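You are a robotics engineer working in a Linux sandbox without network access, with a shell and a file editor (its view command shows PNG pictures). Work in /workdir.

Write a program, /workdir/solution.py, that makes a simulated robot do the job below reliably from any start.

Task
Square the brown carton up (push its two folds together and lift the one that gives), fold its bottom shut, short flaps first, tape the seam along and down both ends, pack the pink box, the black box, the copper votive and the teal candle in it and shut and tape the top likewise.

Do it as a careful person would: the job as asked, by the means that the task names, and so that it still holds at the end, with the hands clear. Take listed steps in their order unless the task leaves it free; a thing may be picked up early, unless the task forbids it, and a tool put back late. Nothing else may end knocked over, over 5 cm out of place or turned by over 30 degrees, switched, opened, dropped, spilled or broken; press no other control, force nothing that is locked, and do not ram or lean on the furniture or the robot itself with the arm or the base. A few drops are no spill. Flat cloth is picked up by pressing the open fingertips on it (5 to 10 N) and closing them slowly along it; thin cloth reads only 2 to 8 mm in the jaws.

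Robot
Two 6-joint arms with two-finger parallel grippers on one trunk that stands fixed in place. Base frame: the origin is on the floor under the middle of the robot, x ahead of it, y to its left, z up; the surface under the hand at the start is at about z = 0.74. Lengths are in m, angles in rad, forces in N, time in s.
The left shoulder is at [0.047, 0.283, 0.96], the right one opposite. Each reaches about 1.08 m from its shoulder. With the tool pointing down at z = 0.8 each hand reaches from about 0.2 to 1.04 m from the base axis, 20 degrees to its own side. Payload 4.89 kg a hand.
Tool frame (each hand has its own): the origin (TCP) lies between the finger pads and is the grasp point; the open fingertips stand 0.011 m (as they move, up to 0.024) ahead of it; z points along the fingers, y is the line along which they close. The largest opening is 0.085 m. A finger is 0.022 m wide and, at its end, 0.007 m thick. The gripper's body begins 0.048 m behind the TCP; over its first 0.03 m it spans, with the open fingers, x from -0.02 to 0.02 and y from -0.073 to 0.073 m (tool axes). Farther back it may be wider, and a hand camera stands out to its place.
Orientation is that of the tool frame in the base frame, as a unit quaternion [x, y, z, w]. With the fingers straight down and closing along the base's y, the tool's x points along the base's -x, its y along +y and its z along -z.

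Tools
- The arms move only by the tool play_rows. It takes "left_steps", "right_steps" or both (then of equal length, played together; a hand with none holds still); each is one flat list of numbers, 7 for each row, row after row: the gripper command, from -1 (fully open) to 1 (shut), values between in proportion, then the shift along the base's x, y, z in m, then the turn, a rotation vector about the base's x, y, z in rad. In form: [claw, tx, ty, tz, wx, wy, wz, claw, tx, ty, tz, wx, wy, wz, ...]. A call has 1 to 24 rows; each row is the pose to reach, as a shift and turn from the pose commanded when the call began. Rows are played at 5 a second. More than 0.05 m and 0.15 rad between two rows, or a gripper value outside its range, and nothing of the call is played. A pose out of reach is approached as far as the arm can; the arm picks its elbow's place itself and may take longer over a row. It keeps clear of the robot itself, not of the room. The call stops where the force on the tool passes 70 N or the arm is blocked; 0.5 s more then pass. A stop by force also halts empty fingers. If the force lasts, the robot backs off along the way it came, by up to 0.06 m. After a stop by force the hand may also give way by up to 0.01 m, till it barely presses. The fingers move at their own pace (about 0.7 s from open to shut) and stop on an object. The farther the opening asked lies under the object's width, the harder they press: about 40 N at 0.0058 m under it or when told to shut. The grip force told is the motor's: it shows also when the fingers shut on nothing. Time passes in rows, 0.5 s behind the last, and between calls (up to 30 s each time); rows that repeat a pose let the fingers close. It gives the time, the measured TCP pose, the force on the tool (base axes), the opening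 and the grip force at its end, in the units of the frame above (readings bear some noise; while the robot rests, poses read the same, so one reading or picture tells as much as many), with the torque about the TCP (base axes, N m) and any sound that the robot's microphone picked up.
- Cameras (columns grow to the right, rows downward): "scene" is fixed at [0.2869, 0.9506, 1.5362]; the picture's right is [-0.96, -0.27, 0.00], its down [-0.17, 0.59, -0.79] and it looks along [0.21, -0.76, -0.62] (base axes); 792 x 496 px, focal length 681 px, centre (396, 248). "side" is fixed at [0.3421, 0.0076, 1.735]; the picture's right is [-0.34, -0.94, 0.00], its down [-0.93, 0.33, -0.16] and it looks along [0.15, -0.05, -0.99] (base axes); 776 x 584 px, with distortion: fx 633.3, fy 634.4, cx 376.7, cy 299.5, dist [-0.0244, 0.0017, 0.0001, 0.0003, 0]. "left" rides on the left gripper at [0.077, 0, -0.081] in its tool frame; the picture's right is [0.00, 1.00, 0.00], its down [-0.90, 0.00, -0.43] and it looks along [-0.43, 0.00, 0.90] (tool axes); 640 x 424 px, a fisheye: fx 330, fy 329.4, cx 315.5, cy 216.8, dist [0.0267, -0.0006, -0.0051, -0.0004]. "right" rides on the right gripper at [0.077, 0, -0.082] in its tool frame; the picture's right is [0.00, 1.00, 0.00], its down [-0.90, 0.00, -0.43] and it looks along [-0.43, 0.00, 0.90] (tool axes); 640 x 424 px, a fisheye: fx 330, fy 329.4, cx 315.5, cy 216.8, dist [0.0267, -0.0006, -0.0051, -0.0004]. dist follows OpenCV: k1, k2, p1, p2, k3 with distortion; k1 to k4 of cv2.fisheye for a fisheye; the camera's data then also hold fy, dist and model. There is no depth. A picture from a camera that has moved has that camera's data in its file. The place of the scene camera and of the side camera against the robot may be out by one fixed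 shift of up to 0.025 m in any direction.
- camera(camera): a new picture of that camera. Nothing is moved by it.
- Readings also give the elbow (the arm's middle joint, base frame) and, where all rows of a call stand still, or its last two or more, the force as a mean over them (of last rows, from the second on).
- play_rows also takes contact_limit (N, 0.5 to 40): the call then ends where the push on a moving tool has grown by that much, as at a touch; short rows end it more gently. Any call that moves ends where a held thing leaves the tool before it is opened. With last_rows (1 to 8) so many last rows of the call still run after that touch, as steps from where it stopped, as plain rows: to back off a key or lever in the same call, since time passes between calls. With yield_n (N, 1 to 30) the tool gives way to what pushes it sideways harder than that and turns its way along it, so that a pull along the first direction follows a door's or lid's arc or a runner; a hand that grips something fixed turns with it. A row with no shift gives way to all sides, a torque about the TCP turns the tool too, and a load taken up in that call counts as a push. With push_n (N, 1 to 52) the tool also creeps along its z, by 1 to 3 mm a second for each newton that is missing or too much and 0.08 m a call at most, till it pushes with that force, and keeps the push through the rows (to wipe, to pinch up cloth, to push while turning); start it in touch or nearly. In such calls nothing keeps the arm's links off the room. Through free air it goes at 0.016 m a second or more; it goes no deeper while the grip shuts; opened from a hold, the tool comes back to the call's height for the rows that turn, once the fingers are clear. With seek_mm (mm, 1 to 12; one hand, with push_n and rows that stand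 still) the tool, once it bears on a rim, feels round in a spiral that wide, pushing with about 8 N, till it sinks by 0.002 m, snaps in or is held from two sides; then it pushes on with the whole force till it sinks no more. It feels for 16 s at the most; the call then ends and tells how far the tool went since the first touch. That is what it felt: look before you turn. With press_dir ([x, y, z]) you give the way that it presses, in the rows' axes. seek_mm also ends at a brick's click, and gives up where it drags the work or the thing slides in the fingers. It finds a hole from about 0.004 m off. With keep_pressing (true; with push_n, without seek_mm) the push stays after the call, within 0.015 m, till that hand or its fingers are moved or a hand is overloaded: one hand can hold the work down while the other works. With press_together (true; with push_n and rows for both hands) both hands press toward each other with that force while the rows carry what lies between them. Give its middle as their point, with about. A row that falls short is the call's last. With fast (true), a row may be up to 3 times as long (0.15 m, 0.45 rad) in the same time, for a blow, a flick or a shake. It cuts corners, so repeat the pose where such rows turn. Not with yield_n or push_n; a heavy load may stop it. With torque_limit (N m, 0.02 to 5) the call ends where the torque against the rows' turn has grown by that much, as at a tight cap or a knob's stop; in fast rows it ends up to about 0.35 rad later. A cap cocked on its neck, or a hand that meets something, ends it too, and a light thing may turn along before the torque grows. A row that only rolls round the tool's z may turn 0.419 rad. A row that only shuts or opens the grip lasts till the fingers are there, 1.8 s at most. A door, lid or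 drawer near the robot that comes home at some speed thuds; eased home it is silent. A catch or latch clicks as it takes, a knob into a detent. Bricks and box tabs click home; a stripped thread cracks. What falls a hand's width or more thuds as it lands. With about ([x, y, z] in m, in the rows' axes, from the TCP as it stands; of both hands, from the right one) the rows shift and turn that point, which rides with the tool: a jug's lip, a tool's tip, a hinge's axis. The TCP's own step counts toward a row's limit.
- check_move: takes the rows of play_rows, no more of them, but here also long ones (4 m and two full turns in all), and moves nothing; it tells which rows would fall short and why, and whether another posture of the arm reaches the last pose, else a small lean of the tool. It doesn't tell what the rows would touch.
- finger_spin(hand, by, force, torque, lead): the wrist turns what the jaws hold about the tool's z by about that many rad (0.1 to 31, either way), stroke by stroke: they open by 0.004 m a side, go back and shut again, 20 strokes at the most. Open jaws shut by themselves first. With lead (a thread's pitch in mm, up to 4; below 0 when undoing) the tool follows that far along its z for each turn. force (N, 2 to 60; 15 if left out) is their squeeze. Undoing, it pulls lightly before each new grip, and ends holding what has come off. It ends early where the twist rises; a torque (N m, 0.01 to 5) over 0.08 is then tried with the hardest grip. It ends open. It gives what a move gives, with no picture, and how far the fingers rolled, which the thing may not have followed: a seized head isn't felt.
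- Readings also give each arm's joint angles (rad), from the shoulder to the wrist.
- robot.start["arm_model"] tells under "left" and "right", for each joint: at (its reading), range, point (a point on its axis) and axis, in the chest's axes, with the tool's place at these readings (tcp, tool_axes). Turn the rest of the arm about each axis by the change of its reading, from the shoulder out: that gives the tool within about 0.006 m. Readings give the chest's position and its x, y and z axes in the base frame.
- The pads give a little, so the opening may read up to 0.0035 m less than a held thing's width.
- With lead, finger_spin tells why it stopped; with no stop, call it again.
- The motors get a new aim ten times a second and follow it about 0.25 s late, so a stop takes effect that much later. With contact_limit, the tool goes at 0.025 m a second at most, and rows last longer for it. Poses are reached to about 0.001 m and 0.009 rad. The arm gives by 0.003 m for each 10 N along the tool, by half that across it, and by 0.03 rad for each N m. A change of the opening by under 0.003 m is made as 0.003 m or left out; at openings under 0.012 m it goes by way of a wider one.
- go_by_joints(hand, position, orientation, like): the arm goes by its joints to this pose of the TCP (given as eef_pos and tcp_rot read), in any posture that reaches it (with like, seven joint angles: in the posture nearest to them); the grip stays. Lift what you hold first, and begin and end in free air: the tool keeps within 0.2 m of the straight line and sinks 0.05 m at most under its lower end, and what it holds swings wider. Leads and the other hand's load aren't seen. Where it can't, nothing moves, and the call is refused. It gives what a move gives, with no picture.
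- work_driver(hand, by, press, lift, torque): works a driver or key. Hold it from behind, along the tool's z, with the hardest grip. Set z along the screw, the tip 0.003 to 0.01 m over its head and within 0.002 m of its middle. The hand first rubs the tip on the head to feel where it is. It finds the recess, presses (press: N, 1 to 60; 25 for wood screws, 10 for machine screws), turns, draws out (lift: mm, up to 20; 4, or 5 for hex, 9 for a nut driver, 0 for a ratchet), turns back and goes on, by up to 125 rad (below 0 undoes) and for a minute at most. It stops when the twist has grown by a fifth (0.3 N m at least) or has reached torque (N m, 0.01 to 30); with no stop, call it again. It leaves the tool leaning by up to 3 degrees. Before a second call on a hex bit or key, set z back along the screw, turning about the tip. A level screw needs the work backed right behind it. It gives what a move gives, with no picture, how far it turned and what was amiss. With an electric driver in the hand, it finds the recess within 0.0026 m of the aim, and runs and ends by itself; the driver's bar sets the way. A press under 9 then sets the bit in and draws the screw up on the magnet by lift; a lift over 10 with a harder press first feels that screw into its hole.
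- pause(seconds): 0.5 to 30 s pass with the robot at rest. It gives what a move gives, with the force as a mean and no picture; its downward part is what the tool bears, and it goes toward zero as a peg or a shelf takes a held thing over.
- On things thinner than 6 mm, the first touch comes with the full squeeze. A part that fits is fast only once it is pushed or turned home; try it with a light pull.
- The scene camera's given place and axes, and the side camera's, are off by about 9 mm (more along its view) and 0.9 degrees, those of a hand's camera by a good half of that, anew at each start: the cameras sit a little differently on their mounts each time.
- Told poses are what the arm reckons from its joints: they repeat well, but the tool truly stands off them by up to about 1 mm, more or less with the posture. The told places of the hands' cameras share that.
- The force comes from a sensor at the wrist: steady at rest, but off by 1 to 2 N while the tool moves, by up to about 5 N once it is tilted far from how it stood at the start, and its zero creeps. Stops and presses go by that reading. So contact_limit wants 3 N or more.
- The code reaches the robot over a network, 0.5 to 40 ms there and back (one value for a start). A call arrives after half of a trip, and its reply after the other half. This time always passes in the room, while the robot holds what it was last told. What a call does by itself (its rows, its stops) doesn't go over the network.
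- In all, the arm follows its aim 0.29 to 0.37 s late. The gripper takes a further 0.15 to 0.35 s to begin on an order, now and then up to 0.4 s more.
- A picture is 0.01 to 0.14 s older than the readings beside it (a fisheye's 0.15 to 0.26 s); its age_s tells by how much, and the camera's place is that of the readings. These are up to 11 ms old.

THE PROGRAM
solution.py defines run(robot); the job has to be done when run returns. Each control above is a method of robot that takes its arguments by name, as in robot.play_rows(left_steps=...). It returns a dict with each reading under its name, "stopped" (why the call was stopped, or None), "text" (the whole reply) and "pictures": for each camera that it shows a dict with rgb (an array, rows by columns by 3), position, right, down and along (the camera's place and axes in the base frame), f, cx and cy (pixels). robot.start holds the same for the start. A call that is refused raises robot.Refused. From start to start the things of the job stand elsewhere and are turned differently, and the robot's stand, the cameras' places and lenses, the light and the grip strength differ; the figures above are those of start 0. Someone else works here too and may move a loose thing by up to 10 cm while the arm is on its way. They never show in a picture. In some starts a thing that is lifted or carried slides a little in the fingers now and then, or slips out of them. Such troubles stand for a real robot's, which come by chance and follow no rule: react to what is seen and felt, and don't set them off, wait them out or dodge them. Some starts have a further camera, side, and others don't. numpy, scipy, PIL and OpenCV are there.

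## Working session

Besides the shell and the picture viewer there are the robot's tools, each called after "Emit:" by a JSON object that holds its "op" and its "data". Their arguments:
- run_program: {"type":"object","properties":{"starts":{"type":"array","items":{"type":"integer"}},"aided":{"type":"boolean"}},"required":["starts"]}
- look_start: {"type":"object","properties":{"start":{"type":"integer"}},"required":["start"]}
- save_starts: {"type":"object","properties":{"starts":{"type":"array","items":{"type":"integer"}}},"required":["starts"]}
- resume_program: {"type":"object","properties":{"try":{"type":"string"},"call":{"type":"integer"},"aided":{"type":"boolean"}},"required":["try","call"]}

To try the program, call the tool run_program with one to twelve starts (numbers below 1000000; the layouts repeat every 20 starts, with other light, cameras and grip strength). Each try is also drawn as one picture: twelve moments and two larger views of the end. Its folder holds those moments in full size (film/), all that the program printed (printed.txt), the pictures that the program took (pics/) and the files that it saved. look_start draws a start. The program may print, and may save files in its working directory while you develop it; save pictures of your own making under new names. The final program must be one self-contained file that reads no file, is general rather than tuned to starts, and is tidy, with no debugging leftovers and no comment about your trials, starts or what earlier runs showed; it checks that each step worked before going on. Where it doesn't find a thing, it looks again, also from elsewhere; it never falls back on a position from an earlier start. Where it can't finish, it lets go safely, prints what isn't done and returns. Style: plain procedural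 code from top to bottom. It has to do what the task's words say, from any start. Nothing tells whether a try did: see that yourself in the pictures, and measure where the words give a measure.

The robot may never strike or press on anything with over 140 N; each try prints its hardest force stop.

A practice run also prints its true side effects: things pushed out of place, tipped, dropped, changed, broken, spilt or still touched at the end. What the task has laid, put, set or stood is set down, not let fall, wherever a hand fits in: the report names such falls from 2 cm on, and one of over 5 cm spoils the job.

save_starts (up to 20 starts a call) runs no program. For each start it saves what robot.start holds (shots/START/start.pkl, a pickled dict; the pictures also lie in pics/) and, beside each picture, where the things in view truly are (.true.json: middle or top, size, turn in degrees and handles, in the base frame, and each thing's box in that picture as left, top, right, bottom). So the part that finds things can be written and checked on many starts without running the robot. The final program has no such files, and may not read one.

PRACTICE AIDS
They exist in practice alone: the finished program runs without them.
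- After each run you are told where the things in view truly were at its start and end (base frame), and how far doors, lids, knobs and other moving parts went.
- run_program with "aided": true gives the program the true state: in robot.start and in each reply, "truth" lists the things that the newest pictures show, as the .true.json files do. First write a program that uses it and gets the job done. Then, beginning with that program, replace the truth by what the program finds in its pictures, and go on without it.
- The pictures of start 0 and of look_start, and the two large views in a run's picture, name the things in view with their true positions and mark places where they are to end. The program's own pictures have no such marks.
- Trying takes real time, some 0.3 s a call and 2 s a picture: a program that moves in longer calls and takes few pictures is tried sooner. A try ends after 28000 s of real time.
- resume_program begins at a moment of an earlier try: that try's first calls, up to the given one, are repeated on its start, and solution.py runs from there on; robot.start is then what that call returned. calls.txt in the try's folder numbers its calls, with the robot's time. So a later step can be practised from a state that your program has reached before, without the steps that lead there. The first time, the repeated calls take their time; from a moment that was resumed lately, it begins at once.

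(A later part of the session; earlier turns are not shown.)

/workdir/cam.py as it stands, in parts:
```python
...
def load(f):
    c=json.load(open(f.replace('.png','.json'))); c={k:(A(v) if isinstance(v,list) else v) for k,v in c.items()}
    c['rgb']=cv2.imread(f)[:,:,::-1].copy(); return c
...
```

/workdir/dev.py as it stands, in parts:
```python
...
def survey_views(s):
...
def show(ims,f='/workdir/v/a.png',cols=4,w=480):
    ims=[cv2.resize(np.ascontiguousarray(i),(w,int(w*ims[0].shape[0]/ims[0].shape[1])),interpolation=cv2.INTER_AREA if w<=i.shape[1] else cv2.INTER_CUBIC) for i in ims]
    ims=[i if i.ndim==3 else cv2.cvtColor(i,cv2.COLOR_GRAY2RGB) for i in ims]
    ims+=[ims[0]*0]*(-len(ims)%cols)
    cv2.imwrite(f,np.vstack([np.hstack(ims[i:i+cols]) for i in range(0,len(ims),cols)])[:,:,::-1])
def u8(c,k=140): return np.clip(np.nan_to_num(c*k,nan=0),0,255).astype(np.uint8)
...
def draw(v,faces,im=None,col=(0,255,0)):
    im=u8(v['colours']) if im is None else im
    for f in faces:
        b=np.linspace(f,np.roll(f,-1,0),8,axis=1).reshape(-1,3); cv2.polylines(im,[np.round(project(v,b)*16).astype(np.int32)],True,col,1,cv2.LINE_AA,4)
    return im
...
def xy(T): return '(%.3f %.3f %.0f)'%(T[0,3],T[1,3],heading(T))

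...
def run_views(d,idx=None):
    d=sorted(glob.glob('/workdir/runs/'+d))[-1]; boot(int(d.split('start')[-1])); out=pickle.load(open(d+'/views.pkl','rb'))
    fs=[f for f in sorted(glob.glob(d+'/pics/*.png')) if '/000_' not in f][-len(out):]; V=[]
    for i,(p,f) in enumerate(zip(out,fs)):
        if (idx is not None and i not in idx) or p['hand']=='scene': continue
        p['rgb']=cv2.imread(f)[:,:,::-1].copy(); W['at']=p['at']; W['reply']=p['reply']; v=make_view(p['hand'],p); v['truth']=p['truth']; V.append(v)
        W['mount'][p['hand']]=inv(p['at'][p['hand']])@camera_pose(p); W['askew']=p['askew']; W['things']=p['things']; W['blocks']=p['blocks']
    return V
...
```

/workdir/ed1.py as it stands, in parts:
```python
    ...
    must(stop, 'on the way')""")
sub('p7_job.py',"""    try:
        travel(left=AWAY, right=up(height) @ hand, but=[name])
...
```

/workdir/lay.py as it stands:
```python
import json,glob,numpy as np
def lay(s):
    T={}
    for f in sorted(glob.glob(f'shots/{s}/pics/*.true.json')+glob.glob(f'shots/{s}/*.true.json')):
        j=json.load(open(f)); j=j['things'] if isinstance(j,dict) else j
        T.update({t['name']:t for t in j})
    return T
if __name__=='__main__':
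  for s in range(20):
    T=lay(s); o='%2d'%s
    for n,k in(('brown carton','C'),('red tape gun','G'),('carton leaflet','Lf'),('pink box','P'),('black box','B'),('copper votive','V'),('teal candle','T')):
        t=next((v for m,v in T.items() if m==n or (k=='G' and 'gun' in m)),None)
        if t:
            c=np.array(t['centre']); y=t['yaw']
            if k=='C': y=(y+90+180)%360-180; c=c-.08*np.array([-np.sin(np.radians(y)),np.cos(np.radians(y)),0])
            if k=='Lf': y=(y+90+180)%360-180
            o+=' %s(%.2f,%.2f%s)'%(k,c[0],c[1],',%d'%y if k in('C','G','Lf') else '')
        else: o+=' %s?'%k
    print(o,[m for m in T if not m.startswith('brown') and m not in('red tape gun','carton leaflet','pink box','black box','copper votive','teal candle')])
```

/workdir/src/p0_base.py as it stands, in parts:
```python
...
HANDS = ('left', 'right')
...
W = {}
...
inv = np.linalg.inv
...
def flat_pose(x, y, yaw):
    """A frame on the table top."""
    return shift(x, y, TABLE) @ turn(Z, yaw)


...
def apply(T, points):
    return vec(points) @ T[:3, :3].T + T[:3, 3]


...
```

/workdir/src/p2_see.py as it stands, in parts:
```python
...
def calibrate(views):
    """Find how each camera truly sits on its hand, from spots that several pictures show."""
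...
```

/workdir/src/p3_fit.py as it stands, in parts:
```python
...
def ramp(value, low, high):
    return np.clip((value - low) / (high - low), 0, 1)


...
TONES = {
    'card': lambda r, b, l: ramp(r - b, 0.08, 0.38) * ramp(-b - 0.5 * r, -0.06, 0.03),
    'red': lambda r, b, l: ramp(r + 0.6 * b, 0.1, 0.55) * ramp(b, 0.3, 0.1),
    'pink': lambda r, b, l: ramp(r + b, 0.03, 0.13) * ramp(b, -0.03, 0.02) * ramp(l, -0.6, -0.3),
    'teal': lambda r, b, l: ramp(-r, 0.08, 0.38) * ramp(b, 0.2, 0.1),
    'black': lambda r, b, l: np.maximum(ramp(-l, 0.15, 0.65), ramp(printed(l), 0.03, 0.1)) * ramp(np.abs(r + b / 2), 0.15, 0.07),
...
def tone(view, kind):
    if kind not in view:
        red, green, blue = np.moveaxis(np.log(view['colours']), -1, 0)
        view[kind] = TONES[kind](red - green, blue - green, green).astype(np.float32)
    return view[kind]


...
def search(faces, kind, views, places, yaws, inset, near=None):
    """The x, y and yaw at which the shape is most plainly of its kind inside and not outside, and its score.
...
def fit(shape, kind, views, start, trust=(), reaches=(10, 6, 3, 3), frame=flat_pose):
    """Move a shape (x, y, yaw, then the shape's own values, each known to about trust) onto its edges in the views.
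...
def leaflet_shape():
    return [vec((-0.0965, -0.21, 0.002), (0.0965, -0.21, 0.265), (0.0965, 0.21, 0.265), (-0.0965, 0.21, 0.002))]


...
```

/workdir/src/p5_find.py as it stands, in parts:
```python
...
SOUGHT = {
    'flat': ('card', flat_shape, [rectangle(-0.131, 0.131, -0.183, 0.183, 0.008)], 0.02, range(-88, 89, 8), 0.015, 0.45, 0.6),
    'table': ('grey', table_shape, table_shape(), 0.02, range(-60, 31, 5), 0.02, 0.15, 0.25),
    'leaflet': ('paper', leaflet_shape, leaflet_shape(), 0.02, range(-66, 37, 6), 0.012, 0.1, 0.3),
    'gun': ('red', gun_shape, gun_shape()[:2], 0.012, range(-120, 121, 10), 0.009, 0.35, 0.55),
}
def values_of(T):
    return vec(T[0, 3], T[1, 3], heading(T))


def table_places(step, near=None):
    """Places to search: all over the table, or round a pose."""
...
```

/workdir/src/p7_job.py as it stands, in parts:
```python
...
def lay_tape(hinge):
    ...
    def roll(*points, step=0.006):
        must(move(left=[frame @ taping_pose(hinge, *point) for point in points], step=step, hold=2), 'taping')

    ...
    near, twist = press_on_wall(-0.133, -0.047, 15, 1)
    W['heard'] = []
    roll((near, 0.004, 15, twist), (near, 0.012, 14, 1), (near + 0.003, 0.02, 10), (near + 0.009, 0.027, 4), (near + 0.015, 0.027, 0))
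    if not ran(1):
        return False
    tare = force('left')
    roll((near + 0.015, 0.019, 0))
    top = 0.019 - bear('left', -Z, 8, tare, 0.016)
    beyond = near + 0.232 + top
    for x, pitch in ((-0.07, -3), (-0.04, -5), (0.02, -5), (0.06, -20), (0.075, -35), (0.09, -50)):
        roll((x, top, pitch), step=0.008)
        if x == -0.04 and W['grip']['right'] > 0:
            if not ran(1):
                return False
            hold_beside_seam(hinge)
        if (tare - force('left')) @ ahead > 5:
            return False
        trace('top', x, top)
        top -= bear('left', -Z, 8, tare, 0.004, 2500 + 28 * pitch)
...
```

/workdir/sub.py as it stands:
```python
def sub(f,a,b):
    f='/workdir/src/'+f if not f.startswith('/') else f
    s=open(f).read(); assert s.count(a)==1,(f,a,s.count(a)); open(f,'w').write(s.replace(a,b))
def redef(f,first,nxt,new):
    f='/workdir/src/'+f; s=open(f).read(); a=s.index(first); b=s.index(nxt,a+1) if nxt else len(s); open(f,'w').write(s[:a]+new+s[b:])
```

View /workdir/v/a.png

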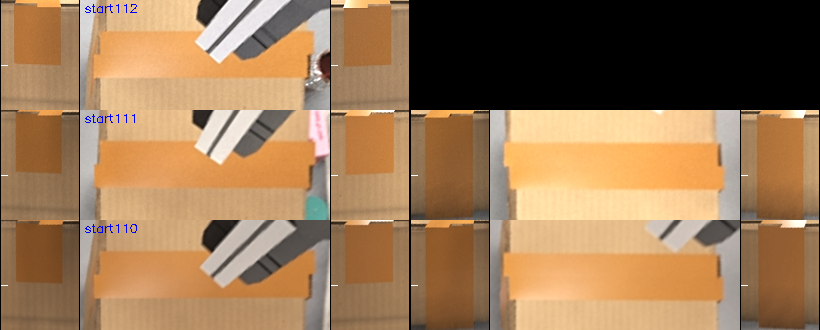

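```bash
cd /workdir && python3 - <<'EOF'
from sub import *
sub('p7_job.py','''    beyond = near + 0.232 + top
    for x, pitch in ((-0.07, -3), (-0.04, -5), (0.02, -5), (0.06, -20), (0.075, -35), (0.09, -50)):
        roll(''','''    beyond = near + 0.238 + top
    for x, pitch, sink in ((-0.07, -3, 0), (-0.04, -5, 0), (0.02, -5, 0), (0.06, -20, 0.001), (0.075, -35, 0.0025), (0.09, -50, 0.0025)):
        top -= sink
        roll(''')
EOF
cat dev.py; cat src/p2_see.py | head -120; grep -h "^ *[0-9.]* leaflet" runs/0[34]*/log.txt | awk '{print $(NF-1), $NF}' | sort -k2 -n | uniq | head -30 | tr '\n' ';'
```

```text
import pickle,glob,time,json,os,sys
exec(''.join(open(f).read() for f in sorted(glob.glob('/workdir/src/p[0-9]*.py'))))
from lay import lay
class R: pass
def boot(s):
    W.clear(); r=R(); r.start=pickle.load(open(f'/workdir/shots/{s%20}/start.pkl','rb')); start_up(r)
    W['mount']={h:inv(W['at'][h])@camera_pose(r.start['pictures'][h]) for h in HANDS}
    W['askew']={h:np.eye(4) for h in HANDS}
    return r
def survey_views(s):
    if s>9: V=run_views('023_start%d'%s,range(8)); W['things']={}; W['askew']={h:np.eye(4) for h in HANDS}; W['blocks']={k:W['blocks'][k] for k in ('bench','mast','head')}; return V,lay(s)
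    boot(s); d=sorted(glob.glob(f'/workdir/runs/02[23]_start{s}'))[-1]; out=pickle.load(open(d+'/views.pkl','rb'))
    fs=[f for f in sorted(glob.glob(d+'/pics/*.png')) if '/000_' not in f]; V=[]; T=lay(s%20)
    for p,f in zip(out,fs):
        p['rgb']=cv2.imread(f)[:,:,::-1].copy(); W['at']=p['at']; V.append(make_view(p['hand'],p))
        W['mount'][p['hand']]=inv(p['at'][p['hand']])@camera_pose(p)
        t=p['truth']; T.update({x['name']:x for x in (t['things'] if isinstance(t,dict) else t)})
    return V,T
def show(ims,f='/workdir/v/a.png',cols=4,w=480):
    ims=[cv2.resize(np.ascontiguousarray(i),(w,int(w*ims[0].shape[0]/ims[0].shape[1])),interpolation=cv2.INTER_AREA if w<=i.shape[1] else cv2.INTER_CUBIC) for i in ims]
    ims=[i if i.ndim==3 else cv2.cvtColor(i,cv2.COLOR_GRAY2RGB) for i in ims]
    ims+=[ims[0]*0]*(-len(ims)%cols)
    cv2.imwrite(f,np.vstack([np.hstack(ims[i:i+cols]) for i in range(0,len(ims),cols)])[:,:,::-1])
def u8(c,k=140): return np.clip(np.nan_to_num(c*k,nan=0),0,255).astype(np.uint8)
np.set_printoptions(suppress=True,precision=4,linewidth=200)
def draw(v,faces,im=None,col=(0,255,0)):
    im=u8(v['colours']) if im is None else im
    for f in faces:
        b=np.linspace(f,np.roll(f,-1,0),8,axis=1).reshape(-1,3); cv2.polylines(im,[np.round(project(v,b)*16).astype(np.int32)],True,col,1,cv2.LINE_AA,4)
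    return im
def crop(im,uv,r): return cv2.getRectSubPix(im,(2*r,2*r),tuple(map(float,np.clip(uv,0,[639,423]))))
ar=np.arange
def truth_world(s):
    boot(s)
    for n,T in pickle.load(open('/workdir/v/world%d.pkl'%s,'rb')).items(): place_thing(n,T)
    W['gun home']=W['things']['gun']
def xy(T): return '(%.3f %.3f %.0f)'%(T[0,3],T[1,3],heading(T))

def trace(*a): print('   ',*[np.round(x,3) if isinstance(x,(float,np.ndarray,np.floating)) else x for x in a])
def run_views(d,idx=None):
    d=sorted(glob.glob('/workdir/runs/'+d))[-1]; boot(int(d.split('start')[-1])); out=pickle.load(open(d+'/views.pkl','rb'))
    fs=[f for f in sorted(glob.glob(d+'/pics/*.png')) if '/000_' not in f][-len(out):]; V=[]
    for i,(p,f) in enumerate(zip(out,fs)):
        if (idx is not None and i not in idx) or p['hand']=='scene': continue
        p['rgb']=cv2.imread(f)[:,:,::-1].copy(); W['at']=p['at']; W['reply']=p['reply']; v=make_view(p['hand'],p); v['truth']=p['truth']; V.append(v)
        W['mount'][p['hand']]=inv(p['at'][p['hand']])@camera_pose(p); W['askew']=p['askew']; W['things']=p['things']; W['blocks']=p['blocks']
    return V
def state(d,k):
    d=sorted(glob.glob('/workdir/runs/'+d))[-1]; W.update(pickle.load(open(d+'/state.pkl','rb'))[k])

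def why(frame,legs,blocks):
    for k,(poses,gaps,loads) in enumerate(legs):
        q={h:solve_joints(h,frame@T) for h,T in poses.items()}; b={h:arm_balls(h,q[h],gaps[h],loads.get(h)) for h in q}; d={}
        for h in q:
            lo,hi=W['limits'][h]; sl=np.minimum(q[h]-lo,hi-q[h]).min(0)*.3
            d[h[0]+'j%d'%np.nan_to_num(sl,nan=-1).argmin()]=np.nan_to_num(sl,nan=-1).min()
            d[h[0]+'own']=np.minimum(pair_gap(b[h][...,:5,:],b[h][...,18:,:]),pair_gap(b[h][...,9:17,:],b[h][...,23:,:])+.015).min()
            d[h[0]+'table']=(b[h][...,2]-b[h][...,3]).min()-TABLE+.025
            for n in blocks: d[h[0]+':'+n[:7]]=ball_gap(b[h],[W['blocks'][n]]).min()
        if len(q)==2: d['pair']=pair_gap(b['left'],b['right']).min()
        print('   leg',k,' '.join('%s=%.0f'%(n,v*1000) for n,v in sorted(d.items(),key=lambda x:np.nan_to_num(x[1],nan=-1))[:3] if not v>=.035))
def why2(s,*fr,lim=15):
  import io,contextlib
  truth_world(s); bl=[n for n in W['blocks'] if n!='carton' and n not in GOODS]
  for f in fr:
    F=flat_pose(*f); b=io.StringIO()
    with contextlib.redirect_stdout(b):
        why(F,taping_legs(UPRIGHT)+taping_legs(BOTTOM_UP),[n for n in bl if n!='gun']); why(F,closing_legs(UPRIGHT,25)+closing_legs(BOTTOM_UP,0)+packing_legs()+tumble_legs(32)+tumble_legs(45),bl)
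    names='tU2 tU1 tUt tB2 tB1 tBt cU0 cU1 cU2 cB0 cB1 cB2 spX spY p0 p1 p2 p3 t32b t32a t45b t45a'.split()
    bad=lambda l:[x for x in l.replace(' =','=').split()[2:] if '=' in x and float(x.split('=')[1])<lim]
    print(' ',f,'table %.3f'%table_room(F[None],.11,.085)[0],' | '.join(n+' '+' '.join(bad(l)) for n,l in zip(names,b.getvalue().split('\n')) if bad(l)))
# ---------------------------------------------------------------- the hand cameras

def camera_pose(picture):
    axes = np.c_[picture['right'], picture['down'], picture['along']]
    return pose(picture['position'], Rotation.from_matrix(axes).as_matrix())


def viewpoint(hand, eye, target, toward):
    """The tool pose from which the hand's camera looks at target, with its picture's foot toward that side."""
    along = unit(vec(target) - eye)
    down = unit(toward - along * (toward @ along))
    return pose(eye, np.c_[np.cross(down, along), down, along]) @ inv(W['mount'][hand])


def fisheye(view, angle):
    return angle * np.polyval([*view['dist'][::-1], 1], angle * angle)


def project(view, points):
    local = apply(inv(view['told'] @ W['askew'][view['hand']]), points)
    radius = np.hypot(local[..., 0], local[..., 1]) + 1e-9
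    scale = fisheye(view, np.minimum(np.arctan2(radius, local[..., 2]), 1.5)) / radius
    return local[..., :2] * scale[..., None] * view['focal'] + view['centre']


def rays(view, pixels):
    """The directions of these pixels in the camera's own frame."""
    offset = (pixels - view['centre']) / view['focal']
    radius = norm(offset, axis=-1, keepdims=True) + 1e-9
    angle = np.interp(radius, fisheye(view, np.linspace(0, 1.5, 400)), np.linspace(0, 1.5, 400))
    return np.concatenate([offset / radius * np.sin(angle), np.cos(angle)], -1)


def sample(image, pixels):
    """The image's values at these pixels; nan outside it."""
    rows = pixels.reshape(-1, pixels.shape[-2], 2).astype(np.float32)
    values = [cv2.remap(image, rows[i:i + 30000], None, cv2.INTER_LINEAR, borderValue=[np.nan] * 4)
              for i in range(0, len(rows), 30000)]
    return np.concatenate(values).reshape(pixels.shape[:-1] + image.shape[2:])


def make_view(hand, picture):
    """A picture with its colours balanced on the grey table, and nan where the robot is in the way."""
    view = {'hand': hand, 'told': camera_pose(picture), 'dist': picture['dist'], 'raw': picture['rgb'],
            'focal': vec(picture['f'], picture['fy']), 'centre': vec(picture['cx'], picture['cy'])}
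    hidden = (cv2.blur(picture['rgb'].max(2), (5, 5)) < 3).astype(np.uint8)
    for other in HANDS:
        for ball in arm_balls(other, solve_joints(other, W['at'][other]), opening(other)):
            local = apply(inv(view['told']), ball[:3])
            if local[2] > max(ball[3], 0.2 * norm(local)):
                size = 1.15 * np.arcsin(ball[3] / norm(local)) * picture['f'] + 14
                cv2.circle(hidden, project(view, ball[:3]).astype(int), int(size), 1, -1)
    colours = cv2.GaussianBlur(picture['rgb'].astype(np.float32), (0, 0), 0.6) + 1
    colours[hidden > 0] = np.nan
    seen = colours[::3, ::3].reshape(-1, 3)
    seen = seen[(seen[:, 1] > 70) & (seen.max(1) < 235)]
    tints = np.log(seen / seen[:, 1:2])
    tint = np.zeros(3)
    for width in (0.2, 0.12, 0.08, 0.05):
        near = norm(tints - tint, axis=1) < width
        tint = np.median(tints[near], 0) if near.sum() > 200 else tint
    level = np.median(seen[near, 1]) if near.sum() > 200 else 140
    view['colours'] = (colours / np.exp(tint) / level).astype(np.float32)
    return view


def look(hand):
    reply = W['robot'].camera(camera=hand)
    note(reply)
    return make_view(hand, reply['pictures'][hand])


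def calibrate(views):
    """Find how each camera truly sits on its hand, from spots that several pictures show."""
    sift = cv2.SIFT_create(1500, contrastThreshold=0.02, enable_precise_upscale=True)
    spots = []
    for view in views:
        points, codes = sift.detectAndCompute(cv2.cvtColor(view['raw'], cv2.COLOR_RGB2GRAY),
                                              np.isfinite(view['colours'][..., 0]).astype(np.uint8))
        spots.append((rays(view, vec([point.pt for point in points])), codes))
    pairs = []
    for i, j in itertools.combinations(range(len(views)), 2):
        found = [(a.queryIdx, a.trainIdx) for a, b in cv2.BFMatcher().knnMatch(spots[i][1], spots[j][1], k=2)
                 if a.distance < 0.75 * b.distance]
        if found:
            first, second = np.transpose(found)
            pairs.append((i, j, spots[i][0][first], spots[j][0][second]))

    def askew(values):
        return {hand: pose(v[:3], Rotation.from_rotvec(v[3:]).as_matrix()) for hand, v in zip(HANDS, values.reshape(2, 6))}

    def misses(values):
        mounts = askew(values)
        frames = [view['told'] @ mounts[view['hand']] for view in views]
        out = []
        for i, j, a, b in pairs:
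            a, b, line = a @ frames[i][:3, :3].T, b @ frames[j][:3, :3].T, unit(frames[j][:3, 3] - frames[i][:3, 3])
            across = np.cross(a, line)
            out.append(np.sum(across * b, 1) / np.hypot(norm(across, axis=1), norm(np.cross(b, line), axis=1)))
        return np.concatenate(out) * 330

    values = np.zeros(12)
    for scale in (4, 1.5, 0.5):
        good = np.abs(misses(values)) < 4 * scale
        values = least_squares(lambda v: np.r_[misses(v)[good], v * np.tile(np.repeat([60, 30], 3), 2)], values,
                               loss='cauchy', f_scale=scale, x_scale=0.01).x
    W['askew'] = askew(values)
    return good.sum()


0.166 0.248;0.168 0.257;0.166 0.271;0.209 0.409;0.212 0.489;0.213 0.491;0.251 0.519;0.282 0.529;0.274 0.538;0.352 0.546;0.35 0.553;0.346 0.554;0.34 0.563;0.415 0.568;0.416 0.578;0.419 0.579;0.257 0.588;0.263 0.588;0.259 0.589;0.279 0.592;0.421 0.593;0.325 0.595;0.335 0.604;0.427 0.605;0.28 0.606;0.263 0.609;0.389 0.625;0.344 0.629;0.386 0.631;0.361 0.655;
```

```bash
cd /workdir && cat src/p3_fit.py
```

```text
# ---------------------------------------------------------------- finding things by their outlines

def ramp(value, low, high):
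    return np.clip((value - low) / (high - low), 0, 1)


def printed(light):
    """How much fine bright print there is about each pixel."""
    light = np.nan_to_num(light)
    return cv2.blur(cv2.morphologyEx(light, cv2.MORPH_TOPHAT, np.ones((5, 5))), (11, 11))


# How much a pixel looks like each kind of thing, from its log red/green, log blue/green and log brightness.
TONES = {
    'card': lambda r, b, l: ramp(r - b, 0.08, 0.38) * ramp(-b - 0.5 * r, -0.06, 0.03),
    'red': lambda r, b, l: ramp(r + 0.6 * b, 0.1, 0.55) * ramp(b, 0.3, 0.1),
    'pink': lambda r, b, l: ramp(r + b, 0.03, 0.13) * ramp(b, -0.03, 0.02) * ramp(l, -0.6, -0.3),
    'teal': lambda r, b, l: ramp(-r, 0.08, 0.38) * ramp(b, 0.2, 0.1),
    'black': lambda r, b, l: np.maximum(ramp(-l, 0.15, 0.65), ramp(printed(l), 0.03, 0.1)) * ramp(np.abs(r + b / 2), 0.15, 0.07),
    'copper': lambda r, b, l: ramp(r, 0.05, 0.25) * ramp(r + b, -0.04, 0.06) * ramp(b, 0.03, -0.02) * ramp(r, 0.8, 0.65),
    'grey': lambda r, b, l: ramp(np.hypot(r, b), 0.2, 0.08) * ramp(l, -0.7, -0.35),
    'paper': lambda r, b, l: ramp(l, 0.0, 0.25) * ramp(r - b, 0.02, 0.07) * ramp(r - b, 0.33, 0.22),
    'any': lambda r, b, l: np.dstack([2.5 * r, 2.5 * b, l]),
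}


def tone(view, kind):
    if kind not in view:
        red, green, blue = np.moveaxis(np.log(view['colours']), -1, 0)
        view[kind] = TONES[kind](red - green, blue - green, green).astype(np.float32)
    return view[kind]


def contrast(inner, outer, kind):
    return np.tanh(2 * norm(inner - outer, axis=-1)) if kind == 'any' else inner - outer


def rectangle(x0, x1, y0, y1, z):
    return vec((x0, y0, z), (x1, y0, z), (x1, y1, z), (x0, y1, z))


def disc(x, y, radius, z):
    angles = np.arange(0, 360, 15)
    return np.c_[x + radius * cos(angles), y + radius * sin(angles), np.full(24, z)]


def prism(top, depth):
    """The faces of a solid that reaches this far down from its top face."""
    return [top] + [vec(a, b, b - depth * Z, a - depth * Z) for a, b in zip(top, np.roll(top, -1, 0))]


def outline(faces):
    """Points along the faces' edges, as weights on the faces' corners; and for each its edge's way and outward way."""
    corners = np.concatenate(faces)
    spacing = np.ptp(corners, axis=0).max() / 24
    weights, ways, outs, first = [], [], [], 0
    for face in faces:
        for i, (a, b) in enumerate(zip(face, np.roll(face, -1, 0))):
            count, way, radial = int(norm(b - a) / spacing) + 1, unit(b - a), a - face.mean(0)
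            row = np.zeros((count, len(corners)))
            row[:, first + (i + 1) % len(face)] = (np.arange(count) + 0.5) / count
            row[:, first + i] = 1 - row.sum(1)
            weights.append(row)
            ways += [way] * count
            outs += [unit(radial - way * (radial @ way))] * count
        first += len(face)
    return np.concatenate(weights), vec(ways), vec(outs)


def silhouette(view, faces):
    filled = np.zeros(view['raw'].shape[:2], np.uint8)
    for face in faces:
        border = np.linspace(face, np.roll(face, -1, 0), 6, axis=1).reshape(-1, 3)
        cv2.fillPoly(filled, [np.round(project(view, border) * 16).astype(np.int32)], 1, shift=4)
    return filled


def cover(views, faces):
    """The views without what these faces fill."""
    return [dict({key: value for key, value in view.items() if key not in TONES},
                 colours=np.where(silhouette(view, faces)[..., None], np.float32('nan'), view['colours'])) for view in views]


def rim(view, faces, points, ways, outs):
    """The points' pixels and outward normals, and which of them lie on the solid's silhouette."""
    pixels = project(view, points)
    normals = unit(project(view, points + 0.001 * ways) - pixels)[:, ::-1] * [1, -1]
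    normals *= np.sign(np.sum(normals * (project(view, points + 0.001 * outs) - pixels), 1))[:, None]
    beyond = sample(silhouette(view, faces).astype(np.float32), pixels[:, None] + normals[:, None] * [[2.5], [4.5]])
    return pixels, normals, beyond.max(1) < 0.5


def grid(x, y, half_x, half_y, step):
    """Points on the table's plane round x, y."""
    xs, ys = (middle + step * np.arange(-round(half / step), round(half / step) + 1) for middle, half in ((x, half_x), (y, half_y)))
    return np.stack(np.meshgrid(xs, ys, [TABLE]), -1).reshape(-1, 3)


def search(faces, kind, views, places, yaws, inset, near=None):
    """The x, y and yaw at which the shape is most plainly of its kind inside and not outside, and its score.

    A solid is judged by the silhouette that it shows at the pose near; flat faces need no such pose."""
    weights, ways, outs = outline(faces)
    points = weights @ np.concatenate(faces)
    places = places[:, None]
    picks = [np.arange(len(points)) for _ in views]
    if near is not None:
        placed = [apply(near, face) for face in faces]
        picks = [np.flatnonzero(rim(view, placed, apply(near, points), ways @ near[:3, :3].T, outs @ near[:3, :3].T)[2]) for view in views]

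    def score(origins, axes, most):
        total, count, seen = np.zeros((3, len(origins)))
        for view, pick in zip(views, picks):
            pick = pick[np.linspace(0, len(pick) - 1, min(most, len(pick))).astype(int)]
            if len(pick):
                inner, outer = (sample(tone(view, kind), project(view, origins + (points + s * inset * outs)[pick] @ axes)) for s in (-1, 1))
                steps = contrast(inner, outer, kind)
                total += np.nansum(steps, 1)
                count += np.isfinite(steps).sum(1) + 0.1 * len(pick)
                seen = np.maximum(seen, np.isfinite(steps).mean(1))
        return total / np.maximum(count, 1), 0.2 + 0.8 * seen

    turns = np.stack([turn(Z, yaw)[:3, :3].T for yaw in yaws])
    rough = np.stack([np.multiply(*score(places, axes, 12)) for axes in turns])
    which_yaw, which_place = np.unravel_index(np.argsort(-rough, axis=None)[:400], rough.shape)
    fine, weight = score(places[which_place], turns[which_yaw], 100)
    best = np.argmax(fine * weight)
    return vec(*places[which_place[best], 0, :2], yaws[which_yaw[best]]), fine[best]


def fit(shape, kind, views, start, trust=(), reaches=(10, 6, 3, 3), frame=flat_pose):
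    """Move a shape (x, y, yaw, then the shape's own values, each known to about trust) onto its edges in the views.

    Returns the values, and the share of its visible outline that then lies on an edge."""
    def faces_at(values):
        return [apply(frame(*values[:3]), face) for face in shape(*values[3:])]

    values = vec(start)
    scale = vec(0.05, 0.05, 30, *trust)
    for reach in reaches:
        faces = faces_at(values)
        weights, ways, outs = outline(faces)
        offsets = np.arange(-reach - 1.5, reach + 1.6, 0.5)
        middles, edges, visible = offsets[3:-3], [], 0
        for view in views:
            pixels, normals, outside = rim(view, faces, weights @ np.concatenate(faces), ways, outs)
            profile = sample(tone(view, kind), pixels[:, None] + offsets[:, None] * normals[:, None])
            drop = contrast(profile[:, :-6], profile[:, 6:], kind)
            if kind == 'any':
                outside |= weights[:, :len(faces[0])].any(1)
            outside &= np.isfinite(drop).all(1)
            drop = np.nan_to_num(drop).clip(0)
            peak = middles[(drop * (1 - 0.4 * np.abs(middles) / reach)).argmax(1)]
            drop = drop ** 2 * (np.abs(middles - peak[:, None]) < 2.1)
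            found = pixels + normals * (drop @ middles / (drop.sum(1) + 1e-9))[:, None]
            good = outside & (drop.max(1) > 0.06)
            edges.append((view, weights[good], found[good], normals[good]))
            visible += outside.sum()

        def misses(trial):
            corners = np.concatenate(faces_at(trial))
            return np.concatenate([np.sum((project(view, w @ corners) - found) * normals, 1) for view, w, found, normals in edges]
                                  + [(trial - start) / scale])

        values = least_squares(misses, values, x_scale=scale, loss='cauchy', f_scale=reach / 4, max_nfev=12).x
    return values, (np.abs(misses(values)[:-len(values)]) < 1.8).sum() / (visible + 5)


# ---------------------------------------------------------------- the things

# Half the carton's length and width between its walls' middles, the flaps' length, and the height of the
# long flaps' hinges when it stands on its open top flaps and when it stands on its shut bottom.
LONG, SHORT, FLAP, BOTTOM_UP, UPRIGHT = 0.107, 0.082, 0.081, 0.182, 0.105
LYING = pose((0.1315, 0, 0.0837), np.c_[Y, -Z, -X])

# name: (tone, length (0 if round), width, height)
GOODS = {'pink box': ('pink', 0.09, 0.048, 0.046), 'black box': ('black', 0.08, 0.045, 0.034),
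         'copper votive': ('copper', 0, 0.05, 0.062), 'teal candle': ('teal', 0, 0.048, 0.066)}


def flat_shape():
    return (prism(rectangle(-0.1315, 0.1315, -0.182, 0.022, 0.012), 0.009) + prism(rectangle(-0.1315, 0.1315, 0, 0.182, 0.0035), 0.0035)
            + [rectangle(-0.128, 0.128, 0.02, 0.182, 0.009), rectangle(-0.05, 0.05, -0.186, 0.186, 0.008)])


def carton_shape(hinge, shear, *bends):
    """The set-up carton with its upper flaps (far, left, near, right) bent inward by so many degrees."""
    skew = np.eye(3)
    skew[1, 0] = np.tan(np.radians(shear))
    faces = []
    for out, bend in zip((X, Y, -X, -Y), bends):
        along = np.cross(Z, out)
        half, width, top = (LONG, SHORT, hinge - 0.0035) if out[0] else (SHORT, LONG, hinge)
        crease, way = out * (half + 0.001) + top * Z, FLAP * (Z * cos(bend) - out * sin(bend))
        faces.append(vec([crease + s * (width + 0.001) * along - z * Z for s, z in ((-1, 0), (1, 0), (1, top), (-1, top))]) @ skew)
        faces.append(vec([crease + s * (width - 0.005) * along + k * way for s, k in ((-1, 0), (1, 0), (1, 1), (-1, 1))]) @ skew)
    return faces


def good_shape(name):
    _, length, width, height = GOODS[name]
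    if length:
        return prism(rectangle(-length / 2, length / 2, -width / 2, width / 2, height), height)
    return prism(disc(0, 0, width / 2, height), 0.01)


def gun_shape():
    return [disc(0.037, 0.0095, 0.0385, 0.054)] + prism(rectangle(-0.1535, -0.027, -0.029, -0.007, 0.041), 0.024)


def leaflet_shape():
    return [vec((-0.0965, -0.21, 0.002), (0.0965, -0.21, 0.265), (0.0965, 0.21, 0.265), (-0.0965, 0.21, 0.002))]


def table_shape():
    return [rectangle(0, 0.6, 0, 0.9, 0)]


def hull(T, points):
    """An obstacle, as the planes round these points of frame T."""
    return np.unique(ConvexHull(apply(T, points)).equations.round(6), axis=0)


def place_thing(name, T):
    """Note where a thing is, and the room that it takes."""
    if name in GOODS and not GOODS[name][1]:
        T = pose(T[:3, 3])
    W['things'][name] = T
    if name in GOODS:
        top = good_shape(name)[0] if GOODS[name][1] else disc(0, 0, GOODS[name][2] * 0.53, GOODS[name][3])[::3]
        W['blocks'][name] = hull(T, np.r_[top, top * (1, 1, 0)])
    elif name == 'gun':
        rim = (-0.155, -0.031), (-0.155, -0.005), (0.02, 0.066), (0.06, 0.066), (0.1, 0.03), (0.158, -0.04), (0.15, -0.067)
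        W['blocks'][name] = hull(T, [(x, y, z) for x, y in rim for z in (0, 0.058)])
    elif name == 'leaflet':
        W['blocks'][name] = hull(T, np.r_[rectangle(-0.1, 0.1, -0.212, 0.212, 0), rectangle(0.09, 0.1, -0.212, 0.212, 0.268)])
    elif name == 'table':
        W['blocks']['lamp beside it'] = block(T @ shift(0.455, -0.28, -0.7), (0.065, 0.365, 1.015))
        W['blocks']['wall behind it'] = block(T @ shift(0.735, 0.3, -0.7), (0.2, 2, 2))
        W['blocks']['its far end'] = hull(T, np.r_[rectangle(0, 0.6, 0.86, 1.7, 0), rectangle(0, 0.6, 1.15, 1.7, 0.35)])
    elif name == 'flat':
        W['blocks']['carton'] = block(T, (0.263, 0.372, 0.013))
```

```bash
cd /workdir && cat > t10.py <<'EOF'
exec(open('dev.py').read())
V=run_views('049_start105',range(8))
ims=[]
for v in V:
    ims.append(draw(v,[apply(flat_pose(.852,.196,6.5),f) for f in leaflet_shape()],v['raw'].copy()))
ims+= [u8(tone(v,'paper'),255) for v in V[:4]]
show(ims,cols=4,w=400)
print([ (n,x['centre'],x.get('yaw'),x.get('size')) for v in V[:1] for n,x in v['truth'].items() if 'leaf' in n or 'sheet' in n])
print(xy(pickle.load(open('v/world5.pkl','rb'))['leaflet']))
EOF
python3 t10.py; grep "leaflet\|table" runs/049_start105/log.txt | cut -c1-100
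```

```text
[]
(0.836 0.182 0)
  15.8 table [ 0.295 -0.229 -0.114] 0.401 0.501
  15.8 leaflet [0.853 0.196 6.951] 0.166 0.248
  37.0 table [ 0.295 -0.23  -0.109] 0.408 0.506
  37.0 leaflet [0.851 0.196 6.201] 0.166 0.271
  61.0 table [ 0.295 -0.23  -0.096] 0.405 0.509
  61.0 leaflet [0.851 0.195 6.598] 0.168 0.257
<run_path>.Stuck: not found: leaflet
```

View /workdir/v/a.png

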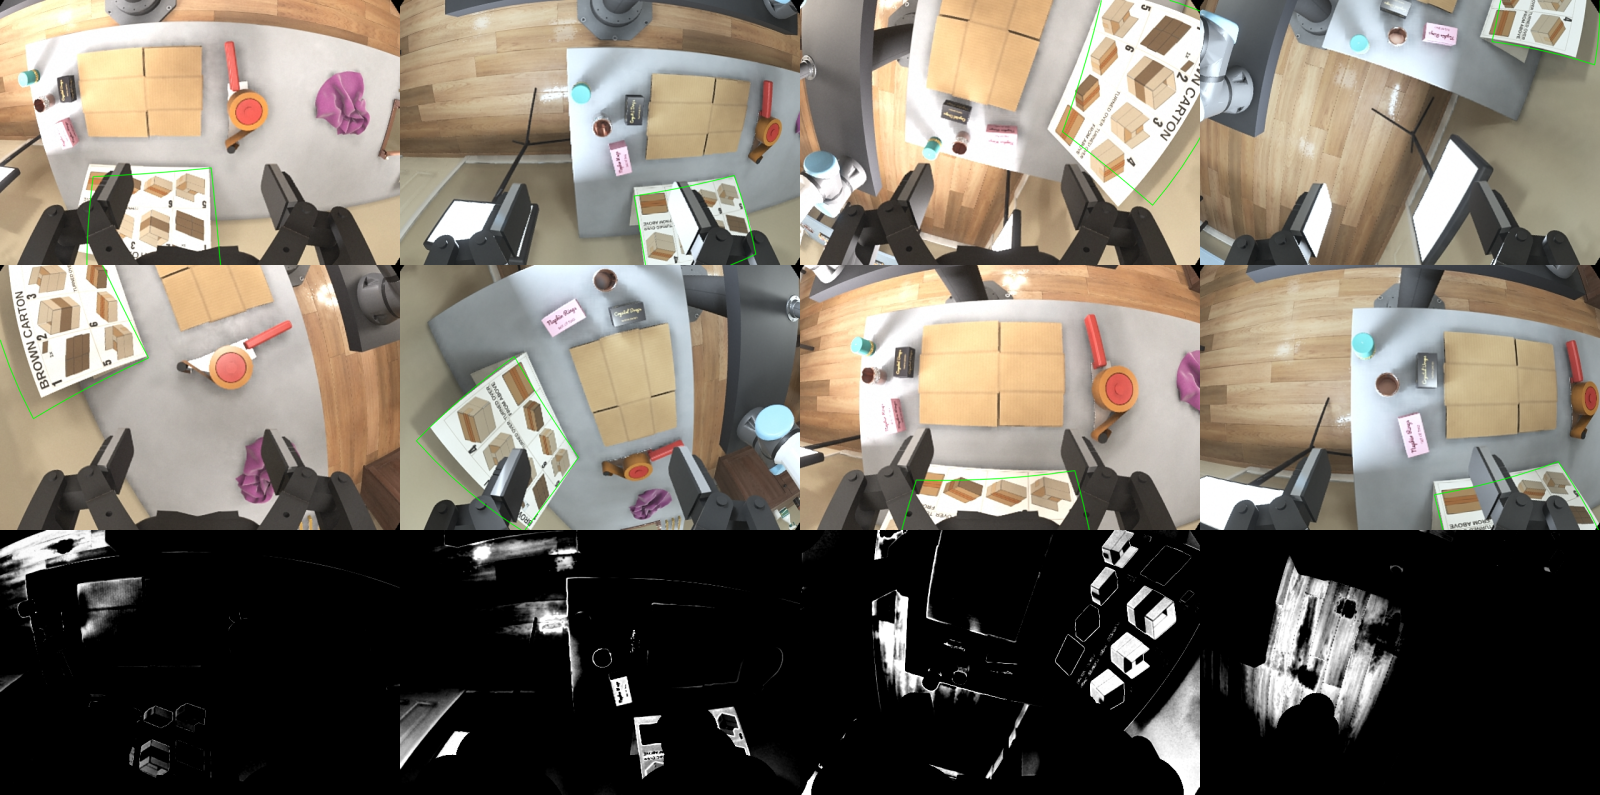

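```bash
cd /workdir && cat par; cat > t11.py <<'EOF'
exec(open('dev.py').read())
trace=lambda *a:None
sets=[('s',s) for s in range(20)]+[('r',d.split('/')[-1]) for d in sorted(glob.glob('runs/04[79]_start1*'))]
def job(k):
    kind,s=k
    if kind=='s': V,_=survey_views(s); n=s
    else: V=run_views(s,range(8)); n=int(s.split('start')[1])%20; W['things']={}; W['askew']={h:np.eye(4) for h in HANDS}
    calibrate(V)
    tw=pickle.load(open('v/world%d.pkl'%n,'rb')); W['things']={'table':tw['table']}
    tr=values_of(tw['leaflet']); out='%s rel %s |'%(s,xy(inv(tw['table'])@tw['leaflet']))
    for name,f in (('old',TONES['paper']),('new',lambda r,b,l: ramp(l,0.0,0.25)*ramp(np.abs(r-b),0.33,0.22))):
        TONES['paper']=f
        for v in V: v.pop('paper',None)
        kind,shape,faces,step,yaws,inset,_,_=SOUGHT['leaflet']
        g,sc=search(faces,kind,V,table_places(step),yaws,inset); val,sh=fit(shape,kind,V,g); v2,sh2=fit(shape,'any',V,val,reaches=(6,3,3))
        e=lambda v:'%.0f,%.0f,%.1f'%(*((v-tr)[:2]*1000),(v-tr)[2])
        out+=' %s %.2f %s %.2f / %s %.2f |'%(name,sc,e(val),sh,e(v2),sh2)
    return out
from multiprocessing import Pool
for o in Pool(os.cpu_count(),maxtasksperchild=1).imap(job,sets,1): print(o)
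EOF
nproc; time OMP_NUM_THREADS=1 OPENBLAS_NUM_THREADS=1 python3 t11.py
```

```text
#!/bin/bash
export OMP_NUM_THREADS=1 OPENBLAS_NUM_THREADS=1
(python3 $1 0 1 2 3 4 5 6 7 8 9 > v/o1.txt 2>&1 &  python3 $1 10 11 12 13 14 15 16 17 18 19 > v/o2.txt 2>&1; wait); cat v/o1.txt v/o2.txt
2
0 rel (0.540 0.410 -0) | old 0.53 0,-0,0.0 0.71 / -2,0,0.2 0.79 | new 0.65 -1,1,0.3 0.74 / -2,0,0.2 0.79 |
1 rel (0.555 0.449 -2) | old 0.37 -0,-0,-0.0 0.71 / -2,0,-0.1 0.79 | new 0.58 -1,-1,-0.1 0.67 / -2,0,-0.1 0.79 |
2 rel (0.578 0.305 2) | old 0.34 0,0,0.0 0.65 / -2,-2,0.1 0.81 | new 0.55 -1,-1,0.3 0.64 / -2,-2,0.1 0.81 |
3 rel (0.525 0.393 6) | old 0.37 0,-0,-0.0 0.66 / -1,2,0.0 0.70 | new 0.48 -0,1,0.0 0.61 / -0,2,0.0 0.70 |
4 rel (0.549 0.340 -1) | old 0.20 0,-0,-0.0 0.46 / -2,-1,-0.0 0.67 | new 0.48 -2,-1,0.2 0.58 / -2,-1,-0.0 0.66 |
5 rel (0.541 0.412 -0) | old 0.33 0,0,-0.0 0.59 / -2,2,0.1 0.70 | new 0.54 -1,1,0.0 0.62 / -2,2,0.1 0.70 |
6 rel (0.514 0.529 -5) | old 0.20 0,0,0.0 0.42 / -3,-13,0.0 0.61 | new 0.43 -3,-22,0.1 0.57 / -4,-20,0.1 0.66 |
7 rel (0.548 0.451 -9) | old 0.26 0,-0,0.0 0.60 / -2,2,-0.1 0.71 | new 0.54 -2,-0,-0.2 0.64 / -2,1,-0.1 0.71 |
8 rel (0.540 0.412 0) | old 0.37 0,-0,-0.0 0.59 / -2,0,0.0 0.69 | new 0.44 -1,-0,-0.0 0.60 / -2,1,0.0 0.69 |
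9 rel (0.518 0.272 -4) | old 0.36 0,0,0.0 0.58 / -3,-1,-0.1 0.69 | new 0.40 -2,-1,-0.1 0.54 / -3,-1,-0.1 0.69 |multiprocessing.pool.RemoteTraceback: 
"""
Traceback (most recent call last):
  File "/workdir/t11.py", line 6, in job
    if kind=='s': V,_=survey_views(s); n=s
                      ~~~~~~~~~~~~^^^
  File "<string>", line 11, in survey_views
KeyError: 'head'
"""

The above exception was the direct cause of the following exception:

Traceback (most recent call last):
  File "/workdir/t11.py", line 20, in <module>
    for o in Pool(os.cpu_count(),maxtasksperchild=1).imap(job,sets,1): print(o)
             ~~~~~~~~~~~~~~~~~~~~~~~~~~~~~~~~~~~~~~~~~~~~^^^^^^^^^^^^
KeyError: 'head'

real	0m21.649s
user	0m39.477s
sys	0m1.564s
```

```bash
cd /workdir && sed -i "s/W\['blocks'\]={k:W\['blocks'\]\[k\] for k in ('bench','mast','head')}/W['blocks']={k:W['blocks'][k] for k in ('bench','mast','head') if k in W['blocks']}/" dev.py && sed -i 's/for s in range(20)\]/for s in range(10,20)]/' t11.py && OMP_NUM_THREADS=1 OPENBLAS_NUM_THREADS=1 python3 t11.py | sed 's/_start//'
```

```text
10 rel (0.514 0.438 6) | old 0.40 -0,0,-0.0 0.57 / -2,-0,0.0 0.65 | new 0.49 -1,-0,-0.1 0.57 / -2,-0,0.0 0.65 |
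11 rel (0.546 0.380 9) | old 0.19 -0,0,0.0 0.48 / -2,-1,0.0 0.70 | new 0.43 -1,-1,-0.1 0.58 / -2,-1,0.0 0.70 |
12 rel (0.588 0.417 0) | old 0.30 0,0,0.0 0.67 / -2,1,0.2 0.73 | new 0.50 -1,0,0.1 0.64 / -2,1,0.2 0.73 |
13 rel (0.567 0.434 -5) | old 0.35 -0,-0,-0.0 0.57 / -2,1,-0.0 0.66 | new 0.44 -1,-0,-0.1 0.55 / -2,1,-0.0 0.66 |
14 rel (0.540 0.413 0) | old 0.22 -0,-0,-0.0 0.61 / -0,2,0.0 0.73 | new 0.50 -2,0,-0.0 0.65 / -0,2,0.0 0.74 |
15 rel (0.551 0.369 10) | old 0.22 0,0,-0.0 0.50 / -2,-1,0.1 0.71 | new 0.49 -2,-0,0.3 0.62 / -2,-1,0.1 0.72 |
16 rel (0.517 0.498 7) | old 0.20 0,-0,0.0 0.47 / -2,0,0.0 0.67 | new 0.35 -1,-0,-0.1 0.57 / -2,0,0.0 0.67 |
17 rel (0.558 0.325 -2) | old 0.29 0,-0,-0.0 0.68 / -2,-1,-0.0 0.76 | new 0.41 -1,-1,0.1 0.67 / -2,-1,-0.0 0.76 |
18 rel (0.534 0.355 8) | old 0.34 0,-0,0.0 0.66 / -1,-1,-0.0 0.71 | new 0.48 -1,-1,0.1 0.66 / -1,-1,-0.0 0.72 |
19 rel (0.541 0.432 8) | old 0.26 0,0,0.0 0.51 / -2,-1,0.0 0.68 | new 0.39 -1,0,0.1 0.56 / -2,-1,0.0 0.68 |
047102 rel (0.578 0.305 2) | old 0.42 -1,-1,-0.1 0.58 / -3,-1,-0.1 0.79 | new 0.59 -2,-1,0.0 0.65 / -3,-1,-0.1 0.79 |
047103 rel (0.525 0.393 6) | old 0.26 0,0,0.0 0.59 / -1,1,-0.0 0.70 | new 0.45 -0,0,-0.0 0.61 / -1,1,-0.0 0.70 |
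047104 rel (0.549 0.340 -1) | old 0.27 -1,-2,-0.1 0.54 / -2,-2,-0.1 0.68 | new 0.52 -2,-2,0.1 0.60 / -2,-2,-0.1 0.68 |
047106 rel (0.514 0.529 -5) | old 0.28 -2,-23,0.2 0.59 / -4,-21,0.1 0.66 | new 0.43 -4,-23,0.2 0.59 / -4,-21,0.1 0.66 |
047109 rel (0.518 0.272 -4) | old 0.39 -0,-0,-0.3 0.63 / -3,-0,-0.2 0.70 | new 0.45 -1,-1,-0.3 0.60 / -3,-0,-0.2 0.69 |
047110 rel (0.514 0.438 6) | old 0.35 -2,-1,-0.0 0.55 / -4,-1,0.0 0.67 | new 0.51 -4,-1,0.0 0.59 / -4,-1,0.0 0.67 |
049102 rel (0.578 0.305 2) | old 0.43 -1,-1,-0.1 0.60 / -3,-1,-0.1 0.79 | new 0.60 -2,-1,0.0 0.66 / -3,-1,-0.1 0.79 |
049103 rel (0.525 0.393 6) | old 0.26 1,-0,0.0 0.59 / -1,1,-0.0 0.69 | new 0.45 1,1,0.0 0.60 / -1,1,-0.0 0.70 |
049105 rel (0.541 0.412 -0) | old 0.17 17,14,6.9 0.24 / 6,8,3.4 0.51 | new 0.49 -3,-1,-0.2 0.57 / -3,1,-0.1 0.65 |
049107 rel (0.548 0.451 -9) | old 0.26 3,1,-0.0 0.61 / 1,3,0.1 0.66 | new 0.52 1,1,-0.0 0.61 / 1,3,0.1 0.66 |
049108 rel (0.540 0.412 0) | old 0.25 -1,-0,0.1 0.52 / -3,1,0.0 0.68 | new 0.47 -3,0,0.0 0.59 / -3,1,0.1 0.68 |
049110 rel (0.514 0.438 6) | old 0.35 -2,-2,-0.0 0.55 / -4,-1,0.0 0.67 | new 0.52 -4,-1,0.0 0.60 / -4,-1,0.0 0.67 |
049111 rel (0.546 0.380 9) | old 0.34 -1,-1,-0.0 0.63 / -3,-1,-0.0 0.68 | new 0.42 -2,-1,-0.0 0.61 / -3,-1,-0.0 0.68 |
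049112 rel (0.588 0.417 0) | old 0.22 -3,-1,0.1 0.67 / -5,-2,0.1 0.76 | new 0.48 -5,-2,0.2 0.68 / -5,-2,0.2 0.76 |
```

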